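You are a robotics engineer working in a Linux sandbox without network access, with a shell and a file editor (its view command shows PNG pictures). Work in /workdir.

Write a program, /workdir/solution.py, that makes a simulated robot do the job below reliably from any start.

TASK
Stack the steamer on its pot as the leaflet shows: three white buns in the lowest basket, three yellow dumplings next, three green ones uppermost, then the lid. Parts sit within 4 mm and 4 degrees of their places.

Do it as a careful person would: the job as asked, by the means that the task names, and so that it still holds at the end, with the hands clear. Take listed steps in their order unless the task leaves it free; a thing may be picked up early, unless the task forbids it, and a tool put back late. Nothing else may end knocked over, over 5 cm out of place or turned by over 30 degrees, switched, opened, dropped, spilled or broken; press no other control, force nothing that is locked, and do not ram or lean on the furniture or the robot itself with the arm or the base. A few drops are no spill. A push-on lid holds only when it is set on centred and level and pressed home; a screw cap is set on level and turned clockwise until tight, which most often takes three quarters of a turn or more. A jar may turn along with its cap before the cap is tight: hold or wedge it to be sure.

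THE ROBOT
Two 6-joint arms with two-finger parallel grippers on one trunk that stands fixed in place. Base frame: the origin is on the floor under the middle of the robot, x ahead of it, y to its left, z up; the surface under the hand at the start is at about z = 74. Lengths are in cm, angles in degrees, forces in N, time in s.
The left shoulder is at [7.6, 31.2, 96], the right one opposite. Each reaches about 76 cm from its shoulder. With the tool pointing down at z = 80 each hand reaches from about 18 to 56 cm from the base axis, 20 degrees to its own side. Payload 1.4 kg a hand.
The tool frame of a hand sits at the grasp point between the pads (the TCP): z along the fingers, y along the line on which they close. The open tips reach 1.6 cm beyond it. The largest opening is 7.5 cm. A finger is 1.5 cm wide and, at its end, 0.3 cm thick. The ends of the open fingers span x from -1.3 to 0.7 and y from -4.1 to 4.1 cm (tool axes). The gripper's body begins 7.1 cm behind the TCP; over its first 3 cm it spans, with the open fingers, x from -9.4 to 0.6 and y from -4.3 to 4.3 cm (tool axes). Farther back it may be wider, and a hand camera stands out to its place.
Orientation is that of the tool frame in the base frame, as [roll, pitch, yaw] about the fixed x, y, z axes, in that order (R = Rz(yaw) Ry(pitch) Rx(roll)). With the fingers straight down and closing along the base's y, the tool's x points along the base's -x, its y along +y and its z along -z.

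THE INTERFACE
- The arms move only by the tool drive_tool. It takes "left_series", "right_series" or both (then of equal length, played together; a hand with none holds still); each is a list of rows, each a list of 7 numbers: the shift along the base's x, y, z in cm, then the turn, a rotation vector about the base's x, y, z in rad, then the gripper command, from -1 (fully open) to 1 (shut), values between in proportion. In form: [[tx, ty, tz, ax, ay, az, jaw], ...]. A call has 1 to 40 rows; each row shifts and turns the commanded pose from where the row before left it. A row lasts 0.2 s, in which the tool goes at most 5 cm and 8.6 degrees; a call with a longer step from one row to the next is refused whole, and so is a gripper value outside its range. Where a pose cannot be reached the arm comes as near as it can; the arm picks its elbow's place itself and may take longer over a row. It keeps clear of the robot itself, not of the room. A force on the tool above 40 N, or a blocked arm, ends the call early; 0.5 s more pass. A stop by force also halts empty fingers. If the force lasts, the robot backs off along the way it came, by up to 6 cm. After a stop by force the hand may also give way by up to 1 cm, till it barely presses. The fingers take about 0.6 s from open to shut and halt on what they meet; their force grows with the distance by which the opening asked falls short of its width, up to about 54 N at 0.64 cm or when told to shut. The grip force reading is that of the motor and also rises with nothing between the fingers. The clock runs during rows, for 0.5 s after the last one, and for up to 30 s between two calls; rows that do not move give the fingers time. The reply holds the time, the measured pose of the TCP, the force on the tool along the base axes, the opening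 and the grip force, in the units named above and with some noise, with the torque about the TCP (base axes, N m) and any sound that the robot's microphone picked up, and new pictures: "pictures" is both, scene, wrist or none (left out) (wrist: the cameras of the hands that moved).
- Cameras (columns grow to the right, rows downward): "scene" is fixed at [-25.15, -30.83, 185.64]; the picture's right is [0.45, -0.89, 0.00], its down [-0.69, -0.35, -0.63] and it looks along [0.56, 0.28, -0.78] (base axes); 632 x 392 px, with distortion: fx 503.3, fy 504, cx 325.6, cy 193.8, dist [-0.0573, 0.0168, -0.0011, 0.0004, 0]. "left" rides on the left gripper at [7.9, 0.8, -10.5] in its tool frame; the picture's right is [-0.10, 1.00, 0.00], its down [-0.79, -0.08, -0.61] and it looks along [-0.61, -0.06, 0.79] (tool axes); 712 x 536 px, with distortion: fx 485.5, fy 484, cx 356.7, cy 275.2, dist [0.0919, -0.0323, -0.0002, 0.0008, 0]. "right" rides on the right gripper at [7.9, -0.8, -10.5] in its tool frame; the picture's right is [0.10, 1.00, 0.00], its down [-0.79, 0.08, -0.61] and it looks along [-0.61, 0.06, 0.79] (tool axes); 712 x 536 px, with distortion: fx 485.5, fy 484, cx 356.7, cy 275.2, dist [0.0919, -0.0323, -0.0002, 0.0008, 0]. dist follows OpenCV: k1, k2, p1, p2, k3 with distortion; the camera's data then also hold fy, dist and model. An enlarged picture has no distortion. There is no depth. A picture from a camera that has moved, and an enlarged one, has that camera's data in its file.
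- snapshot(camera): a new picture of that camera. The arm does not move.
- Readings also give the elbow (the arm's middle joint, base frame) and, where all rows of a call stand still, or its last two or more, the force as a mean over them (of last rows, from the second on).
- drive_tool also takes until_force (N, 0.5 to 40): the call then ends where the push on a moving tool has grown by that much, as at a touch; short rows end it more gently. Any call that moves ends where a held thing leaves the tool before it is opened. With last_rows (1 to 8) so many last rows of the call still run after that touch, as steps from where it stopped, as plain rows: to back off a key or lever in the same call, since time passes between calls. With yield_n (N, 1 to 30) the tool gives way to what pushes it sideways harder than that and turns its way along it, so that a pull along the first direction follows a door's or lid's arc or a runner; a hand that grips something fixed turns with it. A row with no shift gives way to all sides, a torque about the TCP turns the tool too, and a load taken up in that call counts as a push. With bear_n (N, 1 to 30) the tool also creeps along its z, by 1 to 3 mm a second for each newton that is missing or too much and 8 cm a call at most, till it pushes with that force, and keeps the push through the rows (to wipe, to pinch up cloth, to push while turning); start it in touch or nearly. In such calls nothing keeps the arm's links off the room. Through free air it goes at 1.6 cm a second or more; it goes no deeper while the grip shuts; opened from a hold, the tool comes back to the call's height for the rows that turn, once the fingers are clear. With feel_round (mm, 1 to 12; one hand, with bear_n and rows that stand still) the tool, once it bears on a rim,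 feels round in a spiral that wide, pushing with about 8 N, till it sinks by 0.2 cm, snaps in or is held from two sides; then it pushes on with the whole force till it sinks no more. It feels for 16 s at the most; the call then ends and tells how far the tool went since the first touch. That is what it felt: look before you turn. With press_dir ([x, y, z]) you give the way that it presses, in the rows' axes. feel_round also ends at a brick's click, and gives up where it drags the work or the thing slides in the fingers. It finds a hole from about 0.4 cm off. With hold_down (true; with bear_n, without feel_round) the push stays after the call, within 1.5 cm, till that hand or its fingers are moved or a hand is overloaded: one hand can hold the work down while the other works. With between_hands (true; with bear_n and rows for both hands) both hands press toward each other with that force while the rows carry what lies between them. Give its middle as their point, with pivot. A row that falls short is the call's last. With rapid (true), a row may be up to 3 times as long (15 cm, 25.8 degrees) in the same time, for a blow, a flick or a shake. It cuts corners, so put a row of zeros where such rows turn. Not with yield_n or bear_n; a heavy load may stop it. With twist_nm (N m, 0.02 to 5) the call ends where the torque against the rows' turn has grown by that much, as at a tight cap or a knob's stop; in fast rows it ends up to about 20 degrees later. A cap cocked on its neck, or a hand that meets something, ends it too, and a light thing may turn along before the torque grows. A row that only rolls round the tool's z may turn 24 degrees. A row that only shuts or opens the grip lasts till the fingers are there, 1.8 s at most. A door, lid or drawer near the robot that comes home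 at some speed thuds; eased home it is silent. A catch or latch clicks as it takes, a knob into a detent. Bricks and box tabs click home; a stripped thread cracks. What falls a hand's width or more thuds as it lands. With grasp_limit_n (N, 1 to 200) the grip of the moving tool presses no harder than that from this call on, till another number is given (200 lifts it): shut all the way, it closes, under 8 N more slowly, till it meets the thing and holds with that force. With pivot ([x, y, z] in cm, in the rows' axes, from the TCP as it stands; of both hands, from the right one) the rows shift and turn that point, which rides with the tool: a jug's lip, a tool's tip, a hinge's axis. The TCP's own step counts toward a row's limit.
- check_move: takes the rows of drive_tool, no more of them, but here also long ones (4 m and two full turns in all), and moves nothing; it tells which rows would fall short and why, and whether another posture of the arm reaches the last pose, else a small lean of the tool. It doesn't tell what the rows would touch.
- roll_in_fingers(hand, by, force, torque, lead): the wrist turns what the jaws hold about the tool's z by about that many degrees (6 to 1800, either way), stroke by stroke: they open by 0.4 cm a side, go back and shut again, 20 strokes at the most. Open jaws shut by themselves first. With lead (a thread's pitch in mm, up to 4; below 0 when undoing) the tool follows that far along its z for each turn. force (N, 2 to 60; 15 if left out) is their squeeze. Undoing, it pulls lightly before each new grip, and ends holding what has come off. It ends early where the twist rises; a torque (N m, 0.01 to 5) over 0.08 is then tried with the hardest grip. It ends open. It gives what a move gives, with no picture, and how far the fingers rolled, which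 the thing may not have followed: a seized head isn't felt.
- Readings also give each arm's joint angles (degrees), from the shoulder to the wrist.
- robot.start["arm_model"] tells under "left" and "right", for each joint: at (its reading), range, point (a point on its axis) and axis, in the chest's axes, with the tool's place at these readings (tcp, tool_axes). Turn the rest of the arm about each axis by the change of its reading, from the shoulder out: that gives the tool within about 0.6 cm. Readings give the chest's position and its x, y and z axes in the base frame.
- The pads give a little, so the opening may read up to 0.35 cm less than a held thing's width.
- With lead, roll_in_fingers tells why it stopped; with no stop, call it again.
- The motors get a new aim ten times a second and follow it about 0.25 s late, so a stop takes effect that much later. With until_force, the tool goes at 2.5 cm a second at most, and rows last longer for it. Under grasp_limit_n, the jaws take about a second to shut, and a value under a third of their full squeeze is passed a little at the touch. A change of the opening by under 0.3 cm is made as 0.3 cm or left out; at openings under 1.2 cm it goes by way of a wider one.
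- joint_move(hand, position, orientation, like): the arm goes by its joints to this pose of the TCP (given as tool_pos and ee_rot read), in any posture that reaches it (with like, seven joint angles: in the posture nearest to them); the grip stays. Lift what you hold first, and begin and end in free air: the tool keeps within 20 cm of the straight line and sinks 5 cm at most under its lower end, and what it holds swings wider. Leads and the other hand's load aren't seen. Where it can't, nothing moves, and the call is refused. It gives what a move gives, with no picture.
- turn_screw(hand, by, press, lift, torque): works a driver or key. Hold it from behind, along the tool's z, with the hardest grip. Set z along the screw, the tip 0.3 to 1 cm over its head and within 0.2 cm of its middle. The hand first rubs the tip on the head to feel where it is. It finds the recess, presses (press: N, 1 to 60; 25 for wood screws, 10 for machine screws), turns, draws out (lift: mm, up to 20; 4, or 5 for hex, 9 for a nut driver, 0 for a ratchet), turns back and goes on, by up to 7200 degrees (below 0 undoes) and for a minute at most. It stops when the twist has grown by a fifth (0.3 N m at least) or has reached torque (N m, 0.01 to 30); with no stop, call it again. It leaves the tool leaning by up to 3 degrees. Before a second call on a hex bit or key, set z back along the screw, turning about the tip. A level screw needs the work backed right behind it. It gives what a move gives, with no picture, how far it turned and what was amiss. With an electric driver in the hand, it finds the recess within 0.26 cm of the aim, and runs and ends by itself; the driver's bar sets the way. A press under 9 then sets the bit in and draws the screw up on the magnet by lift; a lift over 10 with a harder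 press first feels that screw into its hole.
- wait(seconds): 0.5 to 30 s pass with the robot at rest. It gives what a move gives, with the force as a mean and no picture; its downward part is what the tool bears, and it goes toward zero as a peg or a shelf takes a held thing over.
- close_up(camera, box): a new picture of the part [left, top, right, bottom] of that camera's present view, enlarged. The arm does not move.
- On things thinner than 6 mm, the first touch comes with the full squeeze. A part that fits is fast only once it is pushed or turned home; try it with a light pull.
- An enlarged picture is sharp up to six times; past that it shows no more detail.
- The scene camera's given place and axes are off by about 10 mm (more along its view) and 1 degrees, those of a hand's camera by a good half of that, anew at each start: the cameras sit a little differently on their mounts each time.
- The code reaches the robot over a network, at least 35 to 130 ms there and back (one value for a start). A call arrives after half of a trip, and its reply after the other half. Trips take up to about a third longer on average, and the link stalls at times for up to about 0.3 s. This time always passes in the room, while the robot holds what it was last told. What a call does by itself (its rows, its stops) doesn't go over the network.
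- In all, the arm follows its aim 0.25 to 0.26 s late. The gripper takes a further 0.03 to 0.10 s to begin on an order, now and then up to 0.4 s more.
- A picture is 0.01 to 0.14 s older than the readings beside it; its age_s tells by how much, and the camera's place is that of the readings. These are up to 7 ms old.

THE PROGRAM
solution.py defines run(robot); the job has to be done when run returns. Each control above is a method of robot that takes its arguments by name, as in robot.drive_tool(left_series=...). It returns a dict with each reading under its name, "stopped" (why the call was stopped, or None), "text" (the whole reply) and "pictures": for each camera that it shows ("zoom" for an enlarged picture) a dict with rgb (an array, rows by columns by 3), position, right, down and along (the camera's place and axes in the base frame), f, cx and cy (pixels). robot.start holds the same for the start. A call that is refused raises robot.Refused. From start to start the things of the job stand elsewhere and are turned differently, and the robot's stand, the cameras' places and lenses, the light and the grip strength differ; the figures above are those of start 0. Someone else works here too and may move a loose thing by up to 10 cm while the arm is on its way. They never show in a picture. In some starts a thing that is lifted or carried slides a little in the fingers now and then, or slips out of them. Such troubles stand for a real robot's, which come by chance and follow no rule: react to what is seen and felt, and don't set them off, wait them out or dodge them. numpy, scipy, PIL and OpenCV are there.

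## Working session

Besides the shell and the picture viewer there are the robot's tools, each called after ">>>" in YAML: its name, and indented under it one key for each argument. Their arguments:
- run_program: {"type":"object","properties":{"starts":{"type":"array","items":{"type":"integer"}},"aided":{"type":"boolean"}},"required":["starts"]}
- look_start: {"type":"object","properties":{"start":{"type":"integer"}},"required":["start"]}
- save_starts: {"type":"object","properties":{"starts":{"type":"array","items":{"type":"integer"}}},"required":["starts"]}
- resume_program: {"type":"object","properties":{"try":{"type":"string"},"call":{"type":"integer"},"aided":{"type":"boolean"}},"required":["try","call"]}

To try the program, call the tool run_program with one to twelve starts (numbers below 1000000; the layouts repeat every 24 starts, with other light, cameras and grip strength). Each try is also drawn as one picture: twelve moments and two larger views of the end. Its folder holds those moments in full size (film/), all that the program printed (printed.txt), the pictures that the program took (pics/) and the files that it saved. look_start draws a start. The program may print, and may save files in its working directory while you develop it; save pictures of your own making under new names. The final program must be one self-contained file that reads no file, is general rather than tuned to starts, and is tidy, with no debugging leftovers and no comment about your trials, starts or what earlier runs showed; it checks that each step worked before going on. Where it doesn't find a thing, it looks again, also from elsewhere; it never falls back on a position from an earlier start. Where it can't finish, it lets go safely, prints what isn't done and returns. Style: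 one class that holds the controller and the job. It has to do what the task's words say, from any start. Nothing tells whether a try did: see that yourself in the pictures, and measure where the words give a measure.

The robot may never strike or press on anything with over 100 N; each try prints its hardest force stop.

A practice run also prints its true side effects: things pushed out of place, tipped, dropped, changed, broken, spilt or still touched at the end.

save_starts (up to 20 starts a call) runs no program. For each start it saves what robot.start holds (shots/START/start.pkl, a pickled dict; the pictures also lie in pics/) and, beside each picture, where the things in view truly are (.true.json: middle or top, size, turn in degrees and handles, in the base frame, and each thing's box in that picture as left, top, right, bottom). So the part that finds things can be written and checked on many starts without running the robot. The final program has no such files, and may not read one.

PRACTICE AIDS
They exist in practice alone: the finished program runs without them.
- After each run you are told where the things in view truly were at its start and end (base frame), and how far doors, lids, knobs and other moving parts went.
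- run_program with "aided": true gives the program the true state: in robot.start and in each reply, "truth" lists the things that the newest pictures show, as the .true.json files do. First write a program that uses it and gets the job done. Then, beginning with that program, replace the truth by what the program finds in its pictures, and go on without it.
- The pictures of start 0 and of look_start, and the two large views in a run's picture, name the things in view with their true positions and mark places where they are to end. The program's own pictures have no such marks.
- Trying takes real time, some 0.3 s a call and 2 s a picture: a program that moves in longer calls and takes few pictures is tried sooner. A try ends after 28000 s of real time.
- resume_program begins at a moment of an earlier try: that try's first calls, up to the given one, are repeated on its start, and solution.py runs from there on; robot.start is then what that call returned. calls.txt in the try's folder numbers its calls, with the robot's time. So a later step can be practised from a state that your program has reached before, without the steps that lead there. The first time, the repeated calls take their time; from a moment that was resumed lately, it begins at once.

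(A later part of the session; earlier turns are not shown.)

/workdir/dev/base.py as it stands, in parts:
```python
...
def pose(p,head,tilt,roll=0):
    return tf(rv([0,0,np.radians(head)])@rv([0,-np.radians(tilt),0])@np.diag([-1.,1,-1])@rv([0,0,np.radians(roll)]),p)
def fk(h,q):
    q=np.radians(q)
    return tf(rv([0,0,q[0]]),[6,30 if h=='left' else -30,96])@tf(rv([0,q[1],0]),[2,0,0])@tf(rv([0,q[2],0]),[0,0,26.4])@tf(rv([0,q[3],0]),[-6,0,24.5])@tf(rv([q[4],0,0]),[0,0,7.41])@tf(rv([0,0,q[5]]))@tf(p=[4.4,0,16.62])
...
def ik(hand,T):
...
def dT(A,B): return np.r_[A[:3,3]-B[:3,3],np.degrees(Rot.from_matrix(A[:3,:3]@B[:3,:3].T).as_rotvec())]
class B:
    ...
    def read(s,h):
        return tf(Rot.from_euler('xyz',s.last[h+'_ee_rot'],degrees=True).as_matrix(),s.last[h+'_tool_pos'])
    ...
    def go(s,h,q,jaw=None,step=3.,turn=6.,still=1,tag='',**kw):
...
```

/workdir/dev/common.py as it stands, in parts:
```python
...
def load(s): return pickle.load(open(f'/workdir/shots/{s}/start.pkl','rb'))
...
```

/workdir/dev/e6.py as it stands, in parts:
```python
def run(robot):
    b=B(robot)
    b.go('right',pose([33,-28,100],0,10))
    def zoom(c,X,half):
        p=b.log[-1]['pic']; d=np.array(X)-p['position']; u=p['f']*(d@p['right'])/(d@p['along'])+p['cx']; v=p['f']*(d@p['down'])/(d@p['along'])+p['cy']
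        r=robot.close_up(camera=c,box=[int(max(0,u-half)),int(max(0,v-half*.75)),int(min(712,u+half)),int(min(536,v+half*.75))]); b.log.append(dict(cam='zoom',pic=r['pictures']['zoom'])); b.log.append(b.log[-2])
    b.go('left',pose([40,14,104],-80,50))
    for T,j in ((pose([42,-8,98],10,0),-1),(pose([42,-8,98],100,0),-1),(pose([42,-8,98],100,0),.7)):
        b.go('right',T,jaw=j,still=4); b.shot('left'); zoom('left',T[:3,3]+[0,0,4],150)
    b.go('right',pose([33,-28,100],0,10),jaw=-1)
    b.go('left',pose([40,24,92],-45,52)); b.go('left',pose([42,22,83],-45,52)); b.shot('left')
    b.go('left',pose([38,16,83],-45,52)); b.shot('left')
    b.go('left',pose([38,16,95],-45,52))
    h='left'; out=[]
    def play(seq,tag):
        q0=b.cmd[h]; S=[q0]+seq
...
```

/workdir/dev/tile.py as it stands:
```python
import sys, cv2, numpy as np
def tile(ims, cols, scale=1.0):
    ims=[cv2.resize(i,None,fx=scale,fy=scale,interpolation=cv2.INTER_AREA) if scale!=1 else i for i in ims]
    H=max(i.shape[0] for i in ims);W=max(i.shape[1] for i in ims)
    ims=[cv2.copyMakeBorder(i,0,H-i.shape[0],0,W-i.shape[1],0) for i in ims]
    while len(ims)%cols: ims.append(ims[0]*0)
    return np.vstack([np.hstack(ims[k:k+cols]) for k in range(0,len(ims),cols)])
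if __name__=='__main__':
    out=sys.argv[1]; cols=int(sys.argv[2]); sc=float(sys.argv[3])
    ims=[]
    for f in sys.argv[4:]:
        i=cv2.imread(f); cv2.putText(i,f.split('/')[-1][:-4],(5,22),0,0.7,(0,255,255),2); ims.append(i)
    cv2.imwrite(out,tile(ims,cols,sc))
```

```bash
cd /workdir; sed -i 's/pose(\[40,14,104\],-80,50)/pose([34,10,101],-88,48)/; s/pose(\[42,-8,98\]/pose([34,-10,94]/g' dev/e6.py; cat dev/base.py dev/e6.py > solution.py; cd dev;  python -c "
from base import *
print(ik('left',pose([34,10,101],-88,48)))"
```

```text
[-20.96  -1.16 105.39  52.35  43.18  57.66]
```

>>> run_program:
  starts: [9]
  aided: true

```text
start 9: the program crashed; ended at 35 s after 23 calls; force stops 0; side effects: none; picture: runs/007_start9/film.png
truly, at the start (base frame, cm): steamer pot middle [63.3, 3.9, 77.0], turned -135.0 degrees; steamer basket middle [73.0, 36.3, 76.9], turned -139.0 degrees; pork bun middle [60.7, 22.9, 76.9], turned -96.0 degrees; pork bun middle [41.7, 13.0, 76.9], turned 104.0 degrees; pork bun middle [54.8, 17.2, 76.9], turned -16.0 degrees; steamer basket middle [79.4, 18.2, 76.9], turned -115.0 degrees; shumai dumpling middle [35.8, 7.3, 76.8], turned -176.0 degrees; shumai dumpling middle [59.3, 30.2, 76.8], turned -136.0 degrees; shumai dumpling middle [49.0, 11.5, 76.8], turned 64.0 degrees; steamer basket middle [47.3, -15.7, 76.9], turned -97.0 degrees; cabbage dumpling middle [53.4, 24.5, 76.8], turned -56.0 degrees; cabbage dumpling middle [43.1, 5.7, 76.8], turned 144.0 degrees; cabbage dumpling middle [47.5, 18.8, 76.8], turned 24.0 degrees; steamer lid middle [27.7, -9.3, 76.9], turned -133.0 degrees; dumpling board middle [49.7, 16.5, 74.6], turned -136.0 degrees
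truly, at the end (base frame, cm): steamer pot middle [63.3, 3.9, 77.0], turned -135.0 degrees; steamer basket middle [73.0, 36.3, 76.9], turned -139.0 degrees; pork bun middle [60.7, 22.9, 76.9], turned -96.0 degrees; pork bun middle [41.7, 13.0, 76.9], turned 104.0 degrees; pork bun middle [54.8, 17.2, 76.9], turned -16.0 degrees; steamer basket middle [79.4, 18.2, 76.9], turned -115.0 degrees; shumai dumpling middle [35.8, 7.3, 76.8], turned -176.0 degrees; shumai dumpling middle [59.3, 30.2, 76.8], turned -136.0 degrees; shumai dumpling middle [49.0, 11.5, 76.8], turned 64.0 degrees; steamer basket middle [47.3, -15.7, 76.9], turned -97.0 degrees; cabbage dumpling middle [53.4, 24.5, 76.8], turned -56.0 degrees; cabbage dumpling middle [43.1, 5.7, 76.8], turned 144.0 degrees; cabbage dumpling middle [47.5, 18.8, 76.8], turned 24.0 degrees; steamer lid middle [27.7, -9.3, 76.9], turned -133.0 degrees; dumpling board middle [49.7, 16.5, 74.6], turned -136.0 degrees; steamer leaflet middle [79.5, -15.7, 87.3], turned -136.0 degrees
 right t 2.6 q [ 4.02  0.2  98.95 70.88  0.7   3.96] qerr [ 0.28  1.5  -0.95  0.82  0.6   0.94] err [ 0.12  0.05 -0.23] F [5.9, 2.5, 3.3] None 
 left t 7.0 q [-20.96  -1.16 105.39  52.35  43.18  57.66] qerr [ 0.56  1.06 -0.79  0.95 -1.08 -0.96] err [ 0.29  0.49 -0.39] F [6.2, 0.7, 3.1] None 
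 right t 9.9 q [32.71 25.27 82.68 72.05 -0.   22.71] qerr [-0.21 -0.97  1.52 -0.55  0.4  -0.81] err [-0.24 -0.49 -0.06] F [-5.9, -5.0, -2.3] None 
 right t 14.8 q [ 41.78  20.94  88.8   70.26  -0.   -58.22] qerr [-0.58  1.36 -0.6   0.54  0.4   0.72] err [ 0.22 -0.39 -0.48] F [7.3, 4.8, 1.6] None 
 right t 17.0 q [ 41.78  20.94  88.8   70.26  -0.   -58.22] qerr [-0.38  1.36 -0.6   0.54  0.5   0.62] err [ 0.19 -0.31 -0.47] F [6.6, 3.4, 1.7] None 
 right t 21.5 q [ 4.02  0.2  98.95 70.88  0.7   3.96] qerr [ 0.38  1.2  -0.75 -0.18  0.1  -1.06] err [ 0.4   0.13 -0.23] F [6.4, 3.2, 3.6] None 
 left t 23.9 q [  2.89  -6.25 135.67   9.95  35.77  34.26] qerr [-0.09  0.75 -0.57  1.65  0.93  1.24] err [-0.29 -0.23 -0.29] F [4.7, 0.4, -0.6] None 
 left t 25.5 q [ -1.31  12.64 142.19 -17.61  32.98  30.46] qerr [ 0.31 -0.74 -0.49  1.31  0.72  0.84] err [0.1  0.07 0.5 ] F [-0.7, 2.7, 2.8] None 
 left t 27.0 q [-15.11   7.33 150.88 -26.19  23.13  19.49] qerr [ 0.51  1.47 -0.88  1.09  1.07  1.21] err [-0.07  0.1  -0.6 ] F [6.3, 0.0, -2.7] None 
 left t 29.0 q [-15.11 -12.83 135.27   9.58  23.13  19.49] qerr [ 0.51  0.73  1.33 -1.88  0.67  0.91] err [ 0.07  0.12 -0.76] F [0.3, 1.0, -3.3] None 
Traceback (most recent call last):
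  File "solution.py", line 91, in run
    if k%3==1: play([q+w*a*s for a in [-1.5,-1.5,1.4,1.4,-1.3,-1.3,1.2,1.2,-1.1,-1.1,1,1,-.9,-.9,.8,.8]]+[q,q],'slow')
               ~~~~^^^^^^^^^^^^^^^^^^^^^^^^^^^^^^^^^^^^^^^^^^^^^^^^^^^^^^^^^^^^^^^^^^^^^^^^^^^^^^^^^^^^^^^^^^^^^^^^^^^
  File "solution.py", line 80, in play
    r=robot.drive_tool(left_series=[[*map(float,d[:3]),*map(float,np.radians(d[3:])),-1] for d in D]); b.last={**b.last,**r}; b.cmd[h]=S[-1].copy()
Refused: row 1 steps farther than a row can; nothing moved
```

```bash
cd /workdir; ls runs/007_start9/pics | grep png; python dev/tile.py dev/t.png 3 0.9 $(ls runs/007_start9/pics/*zoom.png) $(ls runs/007_start9/pics/*left.png | tail -3)
```

```text
000_left.png
000_right.png
000_scene.png
005_left.png
006_zoom.png
009_left.png
010_zoom.png
012_left.png
013_zoom.png
018_left.png
021_left.png
```

View /workdir/dev/t.png

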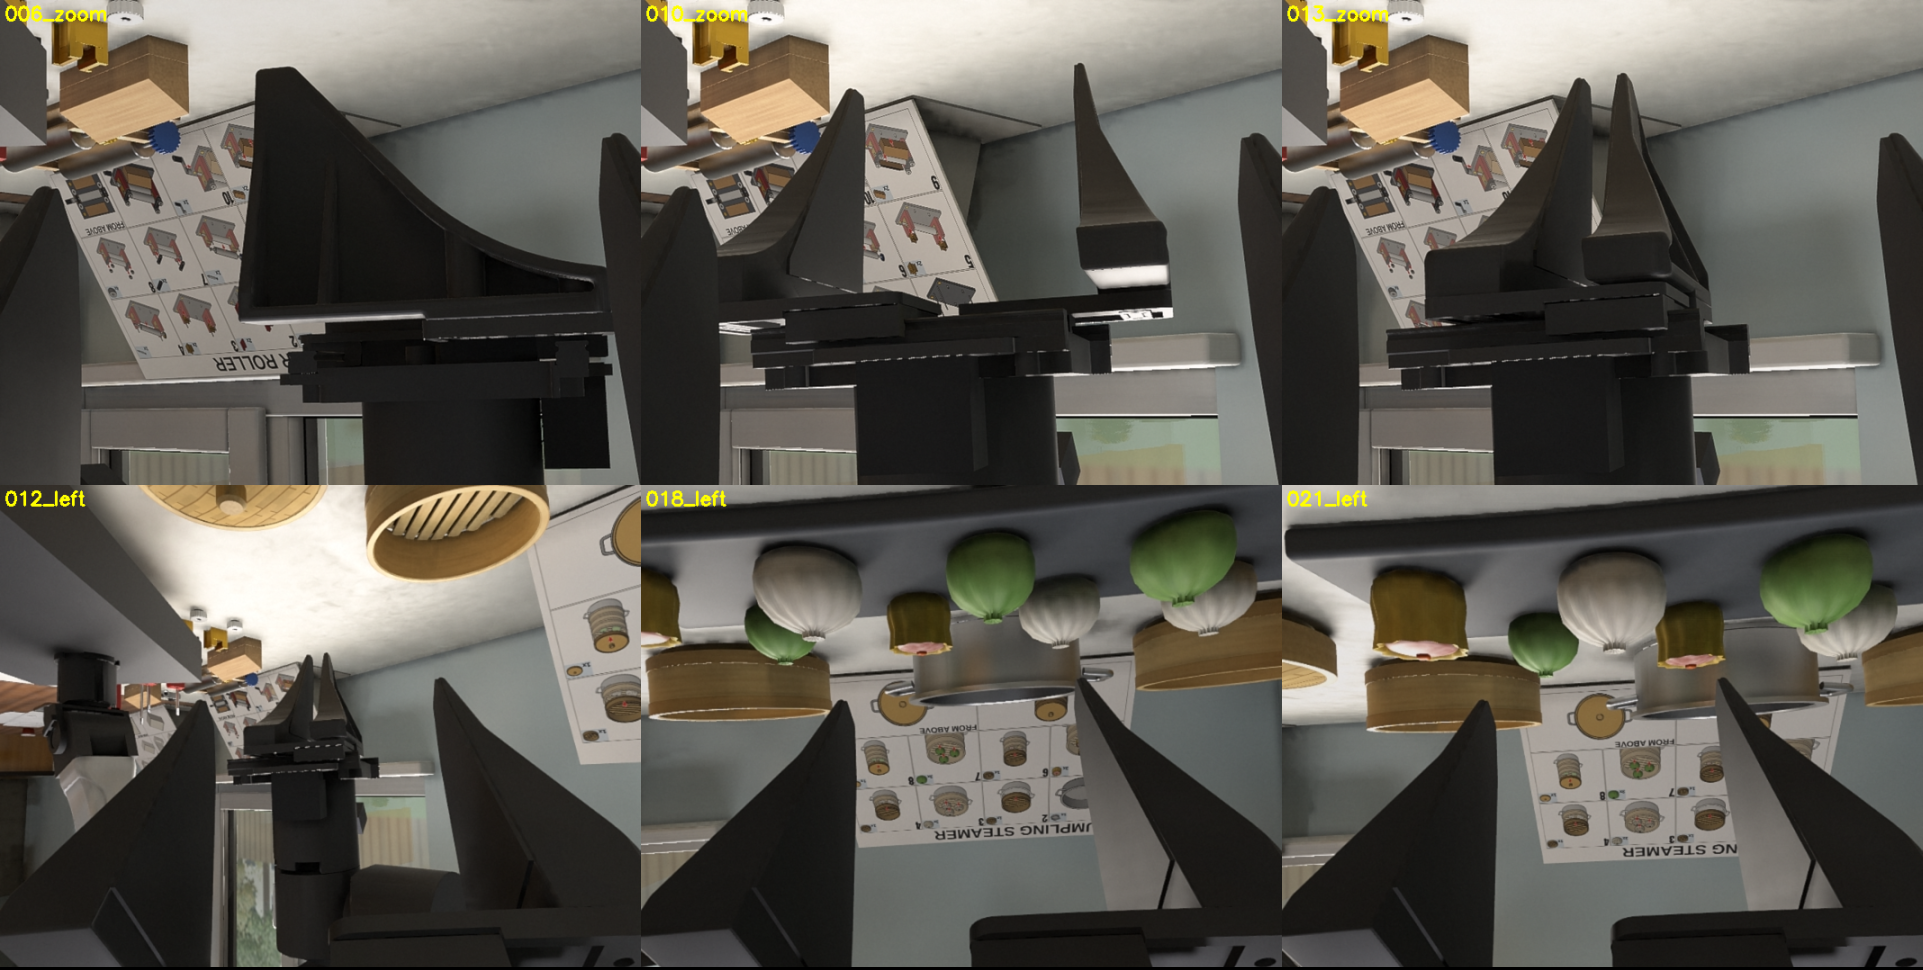

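```bash
cd /workdir; cat > dev/e7.py <<'EOF'
def run(robot):
    b=B(robot)
    h='left'; out=[]
    def play(seq,tag):
        q0=b.cmd[h]; S=[q0]
        for y in seq:
            x=S[-1]; n=int(np.linalg.norm(dT(fk(h,y),fk(h,x))[:3])/4.9)+1
            S+=[x+(y-x)*(i+1)/n for i in range(n)]
        D=[dT(fk(h,y),fk(h,x)) for x,y in zip(S,S[1:])]
        before=ik(h,b.read(h))
        r=robot.drive_tool(left_series=[[*map(float,d[:3]),*map(float,np.radians(d[3:])),-1] for d in D]); b.last={**b.last,**r}; b.cmd[h]=S[-1].copy()
        out.append((tag,np.array(S),before,ik(h,b.read(h)),r['clock'],'short' in r['text']))
    import io,contextlib
    w=np.array([.3,1.4,1.1,.9,.85,.85]); rng=np.random.default_rng(0)
    with contextlib.redirect_stdout(io.StringIO()):
      b.go('right',pose([33,-28,100],0,10))
      for P in (pose([60,6,92],-20,46),pose([50,18,88],-35,48)):
        q=ik(h,P); b.go(h,q)
        for k in range(16):
            s=rng.choice([-1,1],6); s[2]=-s[1] if k%4==2 else s[2]
            b.go(h,q+s*[2,2.5,2.5,3,3,3])
            if k%4==0: play([q,q],'plain')
            if k%4==1: play([q+w*a*s for a in [-1.5,-1.5,1.4,1.4,-1.3,-1.3,1.2,1.2,-1.1,-1.1,1,1,-.9,-.9,.8,.8]]+[q,q],'slow')
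            if k%4==2: play([q+w*a*s for a in [-2,2,-1.9,1.8,-1.7,1.6,-1.5,1.4,-1.3,1.2,-1.1,1,-.9,.8]]+[q,q],'fast')
            if k%4==3: play([q+w*s*(1-a) for a in np.linspace(0,2,6)]+[q-w*s]*2,'ramp')
        for j in (1,2):
          for sg in ((1,-1) if j==1 else (-1,1)):
            for amp in (1.0,1.2,1.4,1.6,1.8,2.0,2.3):
                for rep in range(2):
                    c=ik(h,b.read(h)); play([c,c+sg*amp*w*np.eye(6)[j],c,c],'pulse%d %.1f'%(j+1,sg*amp))
          b.go(h,q)
          for sg in (1,-1):
            c=ik(h,b.read(h)); play([c+sg*.7*w*np.eye(6)[j]],'pre')
            for k in range(16): play([b.cmd[h]+sg*.1*np.eye(6)[j]],'creep%d'%(j+1))
          b.go(h,q)
    pickle.dump(out,open('fr.pkl','wb'))
EOF
cat dev/base.py dev/e7.py > solution.py
```

```text
(no output)
```

>>> run_program:
  starts: [3,14]
  aided: true

```text
start 3: the program crashed; ended at 57 s after 30 calls; force stops 0; side effects: none; picture: runs/008_start3/film.png
truly, at the start (base frame, cm): steamer pot middle [63.3, 3.9, 77.0], turned -135.0 degrees; steamer basket middle [75.1, 40.1, 76.9], turned -137.0 degrees; pork bun middle [61.9, 22.7, 76.9], turned -95.0 degrees; pork bun middle [43.0, 12.6, 76.9], turned 105.0 degrees; pork bun middle [56.1, 16.9, 76.9], turned -15.0 degrees; steamer basket middle [79.0, 20.0, 76.9], turned -138.0 degrees; shumai dumpling middle [37.2, 6.8, 76.8], turned -175.0 degrees; shumai dumpling middle [60.4, 30.0, 76.8], turned -135.0 degrees; shumai dumpling middle [50.3, 11.1, 76.8], turned 65.0 degrees; steamer basket middle [46.4, -16.3, 76.9], turned -82.0 degrees; cabbage dumpling middle [54.6, 24.2, 76.8], turned -55.0 degrees; cabbage dumpling middle [44.5, 5.3, 76.8], turned 145.0 degrees; cabbage dumpling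 middle [48.8, 18.4, 76.8], turned 25.0 degrees; steamer lid middle [26.2, -9.6, 76.9], turned -131.0 degrees; dumpling board middle [51.0, 16.2, 74.6], turned -135.0 degrees; knurled nut middle [15.7, -44.0, 74.7], turned -135.0 degrees
truly, at the end (base frame, cm): steamer pot middle [63.3, 3.9, 77.0], turned -135.0 degrees; steamer basket middle [75.1, 40.1, 76.9], turned -137.0 degrees; pork bun middle [61.9, 22.7, 76.9], turned -95.0 degrees; pork bun middle [43.0, 12.6, 76.9], turned 105.0 degrees; pork bun middle [56.1, 16.9, 76.9], turned -15.0 degrees; steamer basket middle [79.0, 20.0, 76.9], turned -138.0 degrees; shumai dumpling middle [37.2, 6.8, 76.8], turned -175.0 degrees; shumai dumpling middle [60.4, 30.0, 76.8], turned -135.0 degrees; shumai dumpling middle [50.3, 11.1, 76.8], turned 65.0 degrees; steamer basket middle [46.4, -16.3, 76.9], turned -82.0 degrees; cabbage dumpling middle [54.6, 24.2, 76.8], turned -55.0 degrees; cabbage dumpling middle [44.5, 5.3, 76.8], turned 145.0 degrees; cabbage dumpling middle [48.8, 18.4, 76.8], turned 25.0 degrees; steamer lid middle [26.2, -9.6, 76.9], turned -131.0 degrees; dumpling board middle [51.0, 16.2, 74.6], turned -135.0 degrees; knurled nut middle [15.7, -44.0, 74.7], turned -135.0 degrees
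Traceback (most recent call last):
  File "solution.py", line 85, in run
    if k%4==1: play([q+w*a*s for a in [-1.5,-1.5,1.4,1.4,-1.3,-1.3,1.2,1.2,-1.1,-1.1,1,1,-.9,-.9,.8,.8]]+[q,q],'slow')
               ~~~~^^^^^^^^^^^^^^^^^^^^^^^^^^^^^^^^^^^^^^^^^^^^^^^^^^^^^^^^^^^^^^^^^^^^^^^^^^^^^^^^^^^^^^^^^^^^^^^^^^^
  File "solution.py", line 73, in play
    r=robot.drive_tool(left_series=[[*map(float,d[:3]),*map(float,np.radians(d[3:])),-1] for d in D]); b.last={**b.last,**r}; b.cmd[h]=S[-1].copy()
Refused: row 1 steps farther than a row can; nothing moved

start 14: the program crashed; ended at 60 s after 30 calls; force stops 0; side effects: none; picture: runs/008_start14/film.png
truly, at the start (base frame, cm): steamer pot middle [63.3, 3.9, 77.0], turned -135.0 degrees; steamer basket middle [72.8, 37.9, 76.9], turned -132.0 degrees; pork bun middle [60.3, 24.0, 76.9], turned -92.0 degrees; pork bun middle [42.0, 12.9, 76.9], turned 108.0 degrees; pork bun middle [54.8, 17.9, 76.9], turned -12.0 degrees; steamer basket middle [79.1, 17.2, 76.9], turned -127.0 degrees; shumai dumpling middle [36.5, 6.8, 76.8], turned -172.0 degrees; shumai dumpling middle [58.5, 31.2, 76.8], turned -132.0 degrees; shumai dumpling middle [49.4, 11.8, 76.8], turned 68.0 degrees; steamer basket middle [47.7, -14.4, 76.9], turned -88.0 degrees; cabbage dumpling middle [53.0, 25.1, 76.8], turned -52.0 degrees; cabbage dumpling middle [43.9, 5.7, 76.8], turned 148.0 degrees; cabbage dumpling middle [47.5, 19.0, 76.8], turned 28.0 degrees; steamer lid middle [30.4, -6.7, 76.9], turned -139.0 degrees; dumpling board middle [49.8, 17.0, 74.6], turned -132.0 degrees
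truly, at the end (base frame, cm): steamer pot middle [63.3, 3.9, 77.0], turned -135.0 degrees; steamer basket middle [72.8, 37.9, 76.9], turned -132.0 degrees; pork bun middle [60.3, 24.0, 76.9], turned -92.0 degrees; pork bun middle [42.0, 12.9, 76.9], turned 108.0 degrees; pork bun middle [54.8, 17.9, 76.9], turned -12.0 degrees; steamer basket middle [79.1, 17.2, 76.9], turned -127.0 degrees; shumai dumpling middle [58.5, 31.2, 76.8], turned -132.0 degrees; shumai dumpling middle [49.4, 11.8, 76.8], turned 68.0 degrees; steamer basket middle [47.7, -14.4, 76.9], turned -88.0 degrees; cabbage dumpling middle [53.0, 25.1, 76.8], turned -52.0 degrees; cabbage dumpling middle [47.5, 19.0, 76.8], turned 28.0 degrees; steamer lid middle [30.4, -6.7, 76.9], turned -139.0 degrees; dumpling board middle [49.8, 17.0, 74.6], turned -132.0 degrees; steamer leaflet middle [75.8, -20.4, 87.3], turned -139.0 degrees; knurled nut middle [15.7, -44.0, 74.7], turned -135.0 degrees; knurled nut middle [20.5, -48.8, 74.7], turned -135.0 degrees
Traceback (most recent call last):
  File "solution.py", line 85, in run
    if k%4==1: play([q+w*a*s for a in [-1.5,-1.5,1.4,1.4,-1.3,-1.3,1.2,1.2,-1.1,-1.1,1,1,-.9,-.9,.8,.8]]+[q,q],'slow')
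               ~~~~^^^^^^^^^^^^^^^^^^^^^^^^^^^^^^^^^^^^^^^^^^^^^^^^^^^^^^^^^^^^^^^^^^^^^^^^^^^^^^^^^^^^^^^^^^^^^^^^^^^
  File "solution.py", line 73, in play
    r=robot.drive_tool(left_series=[[*map(float,d[:3]),*map(float,np.radians(d[3:])),-1] for d in D]); b.last={**b.last,**r}; b.cmd[h]=S[-1].copy()
Refused: row 1 steps farther than a row can; nothing moved
```

```bash
cd /workdir; sed -i 's|n=int(np.linalg.norm(dT(fk(h,y),fk(h,x))\[:3\])/4.9)+1|d=dT(fk(h,y),fk(h,x)); n=int(max(np.linalg.norm(d[:3])/4.8,np.linalg.norm(d[3:])/8.3))+1|' dev/e7.py; grep -n "n=int" dev/e7.py; cat dev/base.py dev/e7.py > solution.py
```

```text
7:            x=S[-1]; d=dT(fk(h,y),fk(h,x)); n=int(max(np.linalg.norm(d[:3])/4.8,np.linalg.norm(d[3:])/8.3))+1
```

>>> run_program:
  starts: [3]
  aided: true

```text
start 3: the program ran to its end; ended at 408 s after 323 calls; force stops 0; side effects: none; picture: runs/009_start3/film.png
truly, at the start (base frame, cm): steamer pot middle [63.3, 3.9, 77.0], turned -135.0 degrees; steamer basket middle [75.1, 40.1, 76.9], turned -137.0 degrees; pork bun middle [61.9, 22.7, 76.9], turned -95.0 degrees; pork bun middle [43.0, 12.6, 76.9], turned 105.0 degrees; pork bun middle [56.1, 16.9, 76.9], turned -15.0 degrees; steamer basket middle [79.0, 20.0, 76.9], turned -138.0 degrees; shumai dumpling middle [37.2, 6.8, 76.8], turned -175.0 degrees; shumai dumpling middle [60.4, 30.0, 76.8], turned -135.0 degrees; shumai dumpling middle [50.3, 11.1, 76.8], turned 65.0 degrees; steamer basket middle [46.4, -16.3, 76.9], turned -82.0 degrees; cabbage dumpling middle [54.6, 24.2, 76.8], turned -55.0 degrees; cabbage dumpling middle [44.5, 5.3, 76.8], turned 145.0 degrees; cabbage dumpling middle [48.8, 18.4, 76.8], turned 25.0 degrees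; steamer lid middle [26.2, -9.6, 76.9], turned -131.0 degrees; dumpling board middle [51.0, 16.2, 74.6], turned -135.0 degrees; knurled nut middle [15.7, -44.0, 74.7], turned -135.0 degrees
truly, at the end (base frame, cm): steamer pot middle [63.3, 3.9, 77.0], turned -135.0 degrees; steamer basket middle [75.1, 40.1, 76.9], turned -137.0 degrees; pork bun middle [61.9, 22.7, 76.9], turned -95.0 degrees; pork bun middle [43.0, 12.6, 76.9], turned 105.0 degrees; pork bun middle [57.5, 19.6, 76.9], turned -10.0 degrees; steamer basket middle [79.0, 20.0, 76.9], turned -138.0 degrees; shumai dumpling middle [37.2, 6.8, 76.8], turned -175.0 degrees; shumai dumpling middle [60.4, 30.0, 76.8], turned -135.0 degrees; shumai dumpling middle [50.3, 11.1, 76.8], turned 65.0 degrees; steamer basket middle [46.4, -16.3, 76.9], turned -82.0 degrees; cabbage dumpling middle [54.6, 24.2, 76.8], turned -55.0 degrees; cabbage dumpling middle [44.5, 5.3, 76.8], turned 145.0 degrees; cabbage dumpling middle [48.8, 18.4, 76.8], turned 25.0 degrees; steamer lid middle [26.2, -9.6, 76.9], turned -131.0 degrees; dumpling board middle [51.0, 16.2, 74.6], turned -135.0 degrees; knurled nut middle [15.7, -44.0, 74.7], turned -135.0 degrees
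```

```bash
cd /workdir; python -c "
import pickle,numpy as np,itertools
np.set_printoptions(precision=2,suppress=True,linewidth=200)
o=pickle.load(open('runs/009_start3/fr.pkl','rb'))
print(any(x[5] for x in o))
for t in ('plain','slow','fast','ramp'):
    print(t)
    for tag,S,b,a,c,sh in o:
        if tag==t:
            q=S[-1] if t!='ramp' else S[-1]+np.sign(S[0]-S[-1])*[.3,1.4,1.1,.9,.85,.85]
            print('  ',(a-q)*np.sign(S[0]-q),np.sign(S[0]-q)[1:3])
for k,g in itertools.groupby(o,lambda x:x[0][:6]):
    g=list(g)
    if k[:5] in('pulse','creep'):
        j=int(k[5])-1
        print(k,np.array([(a-b)[j] for tag,S,b,a,c,sh in g]))
        if k[:5]=='creep': print('     lag',np.array([(S[-1]-a)[j] for tag,S,b,a,c,sh in g]))
"
```

```text
False
plain
   [-0.22  1.12  1.21  0.97  0.85  1.02] [1. 1.]
   [0.16 1.01 0.55 0.49 0.75 1.03] [1. 1.]
   [0.21 0.92 1.56 0.86 0.89 1.25] [1. 1.]
   [-0.11  0.06  1.09  0.97  0.56  1.26] [-1.  1.]
   [-0.31  0.88  1.28  1.39  0.21  1.42] [-1. -1.]
   [0.36 1.11 1.04 0.75 0.88 0.68] [-1.  1.]
   [-0.09  1.25  1.08  1.49  0.57  0.6 ] [-1. -1.]
   [-0.12  1.29  0.72  1.3   0.91  1.24] [-1. -1.]
slow
   [ 0.09 -0.36 -0.55 -0.   -0.07  0.02] [-1. -1.]
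   [-0.13  0.31 -0.62 -0.12 -0.13  0.11] [-1. -1.]
   [-0.02  0.06 -0.82 -0.49  0.1   0.25] [ 1. -1.]
   [-0.03 -0.11  0.39 -0.3  -0.13 -0.11] [-1.  1.]
   [-0.44 -0.3  -0.18  0.38 -0.2  -0.18] [-1.  1.]
   [ 0.18  0.21 -0.12 -0.03  0.03  0.36] [1. 1.]
   [-0.31 -0.37 -0.4   0.08 -0.17  0.36] [-1.  1.]
   [ 0.36  0.26  0.44 -0.44 -0.13  0.26] [ 1. -1.]
fast
   [ 0.12  0.41 -0.36  0.41  0.25  0.51] [ 1. -1.]
   [0.15 0.25 0.81 0.96 0.2  0.43] [-1.  1.]
   [ 0.22  0.49 -0.32  0.73  0.31  0.2 ] [ 1. -1.]
   [ 0.14  0.28 -0.45  0.65  0.25  0.26] [ 1. -1.]
   [ 0.55 -0.04  0.21  0.31  0.5   0.05] [-1.  1.]
   [ 0.42 -0.54 -0.16  0.55  0.19  0.11] [-1.  1.]
   [0.57 0.73 0.37 0.24 0.35 0.82] [ 1. -1.]
   [ 0.42 -0.06 -0.18  0.64  0.33  0.29] [ 1. -1.]
ramp
   [ 0.    0.48  0.04  0.18 -0.24  0.11] [ 1. -1.]
   [ 0.04  0.29 -0.65 -0.05 -0.2   0.16] [-1. -1.]
   [-0.01  0.69  0.24  0.06 -0.19 -0.08] [1. 1.]
   [-0.09  0.61 -0.01  0.03  0.1   0.03] [ 1. -1.]
   [ 0.22 -0.21  0.02 -0.12 -0.23 -0.12] [1. 1.]
   [ 0.42 -0.32 -0.35  0.66 -0.09  0.28] [-1.  1.]
   [-0.37 -0.45 -0.04  0.51 -0.36  0.42] [-1. -1.]
   [-0.3   0.09  0.04  0.28 -0.02  0.17] [ 1. -1.]
pulse2 [ 0.15  0.01 -0.01 -0.01 -0.01  0.02  0.   -0.01  0.09  0.18  0.4   0.76  0.7   0.53 -0.01 -0.03  0.04  0.01 -0.04 -0.01  0.04  0.    0.01 -0.01 -0.06  0.03  0.02 -0.06]
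creep2 [ 0.12  0.02 -0.02  0.07 -0.02  0.02  0.11  0.03 -0.01  0.1   0.1   0.2   0.02  0.03 -0.    0.5 ]
     lag [0.98 1.06 1.18 1.21 1.33 1.41 1.4  1.47 1.58 1.58 1.58 1.48 1.55 1.63 1.73 1.33]
creep2 [-0.08  0.02 -0.   -0.03 -0.02 -0.    0.03 -0.   -0.08  0.   -0.02  0.   -0.01 -0.07  0.    0.02]
     lag [-0.83 -0.94 -1.04 -1.11 -1.19 -1.29 -1.42 -1.52 -1.53 -1.64 -1.72 -1.82 -1.91 -1.94 -2.04 -2.16]
pulse3 [-0.09  0.   -0.01 -0.02 -0.08 -0.02  0.18 -0.11 -0.04 -0.02 -0.06  0.16  0.02 -0.11  0.    0.02  0.   -0.02  0.03  0.11  0.46  0.06  0.2   0.02  0.18 -0.07  0.02  0.43]
creep3 [-0.04  0.34  0.01  0.06  0.05  0.18  0.01  0.44 -0.05  0.01  0.11  0.51  0.03 -0.19  0.09  0.01]
     lag [0.59 0.35 0.44 0.47 0.53 0.45 0.54 0.2  0.35 0.43 0.42 0.   0.07 0.36 0.37 0.46]
creep3 [ 0.14 -0.05 -0.03 -0.09 -0.24 -0.05  0.1  -0.28 -0.57 -0.08 -0.01  0.16 -0.07 -0.07 -0.06 -0.53]
     lag [-0.92 -0.97 -1.03 -1.04 -0.9  -0.95 -1.14 -0.96 -0.49 -0.5  -0.59 -0.85 -0.87 -0.9  -0.94 -0.51]
pulse2 [ 0.07 -0.04  0.04  0.    0.23  0.23  0.61  0.21  0.44  0.33  0.71  0.81  1.07  1.09  0.07  0.01 -0.01 -0.01  0.03  0.03 -0.07 -0.01 -0.19  0.    0.02  0.   -0.35 -0.35]
creep2 [ 0.01  0.01  0.24  0.01  0.09  0.31  0.01  0.03  0.38 -0.    0.23  0.01  0.01 -0.    0.05  0.01]
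     lag [1.05 1.14 1.   1.09 1.09 0.88 0.97 1.04 0.76 0.86 0.74 0.83 0.91 1.02 1.06 1.15]
creep2 [-0.02 -0.   -0.03 -0.02  0.02 -0.05 -0.05  0.   -0.41  0.01 -0.03 -0.21 -0.02  0.01 -0.07 -0.34]
     lag [-1.05 -1.15 -1.22 -1.31 -1.42 -1.48 -1.53 -1.63 -1.33 -1.44 -1.51 -1.41 -1.49 -1.6  -1.63 -1.38]
pulse3 [-0.07 -0.03  0.06 -0.   -0.06 -0.03  0.03 -0.15 -0.15 -0.09 -0.33 -0.46 -0.6  -0.3   0.    0.    0.01  0.01  0.03  0.07 -0.03  0.22  0.24  0.1   0.25  0.15  0.57  0.4 ]
creep3 [ 0.22 -0.12  0.35  0.06  0.17  0.02  0.04  0.28 -0.04  0.01  0.14  0.25  0.02  0.15  0.04  0.04]
     lag [0.73 0.96 0.71 0.75 0.68 0.76 0.82 0.64 0.78 0.87 0.83 0.68 0.76 0.71 0.78 0.84]
creep3 [ 0.07 -0.09 -0.24 -0.04  0.07 -0.15 -0.08 -0.01 -0.18 -0.2   0.01 -0.04 -0.5   0.07 -0.05 -0.02]
     lag [-0.83 -0.84 -0.7  -0.76 -0.93 -0.88 -0.9  -0.99 -0.91 -0.81 -0.92 -0.98 -0.58 -0.75 -0.8  -0.88]
```

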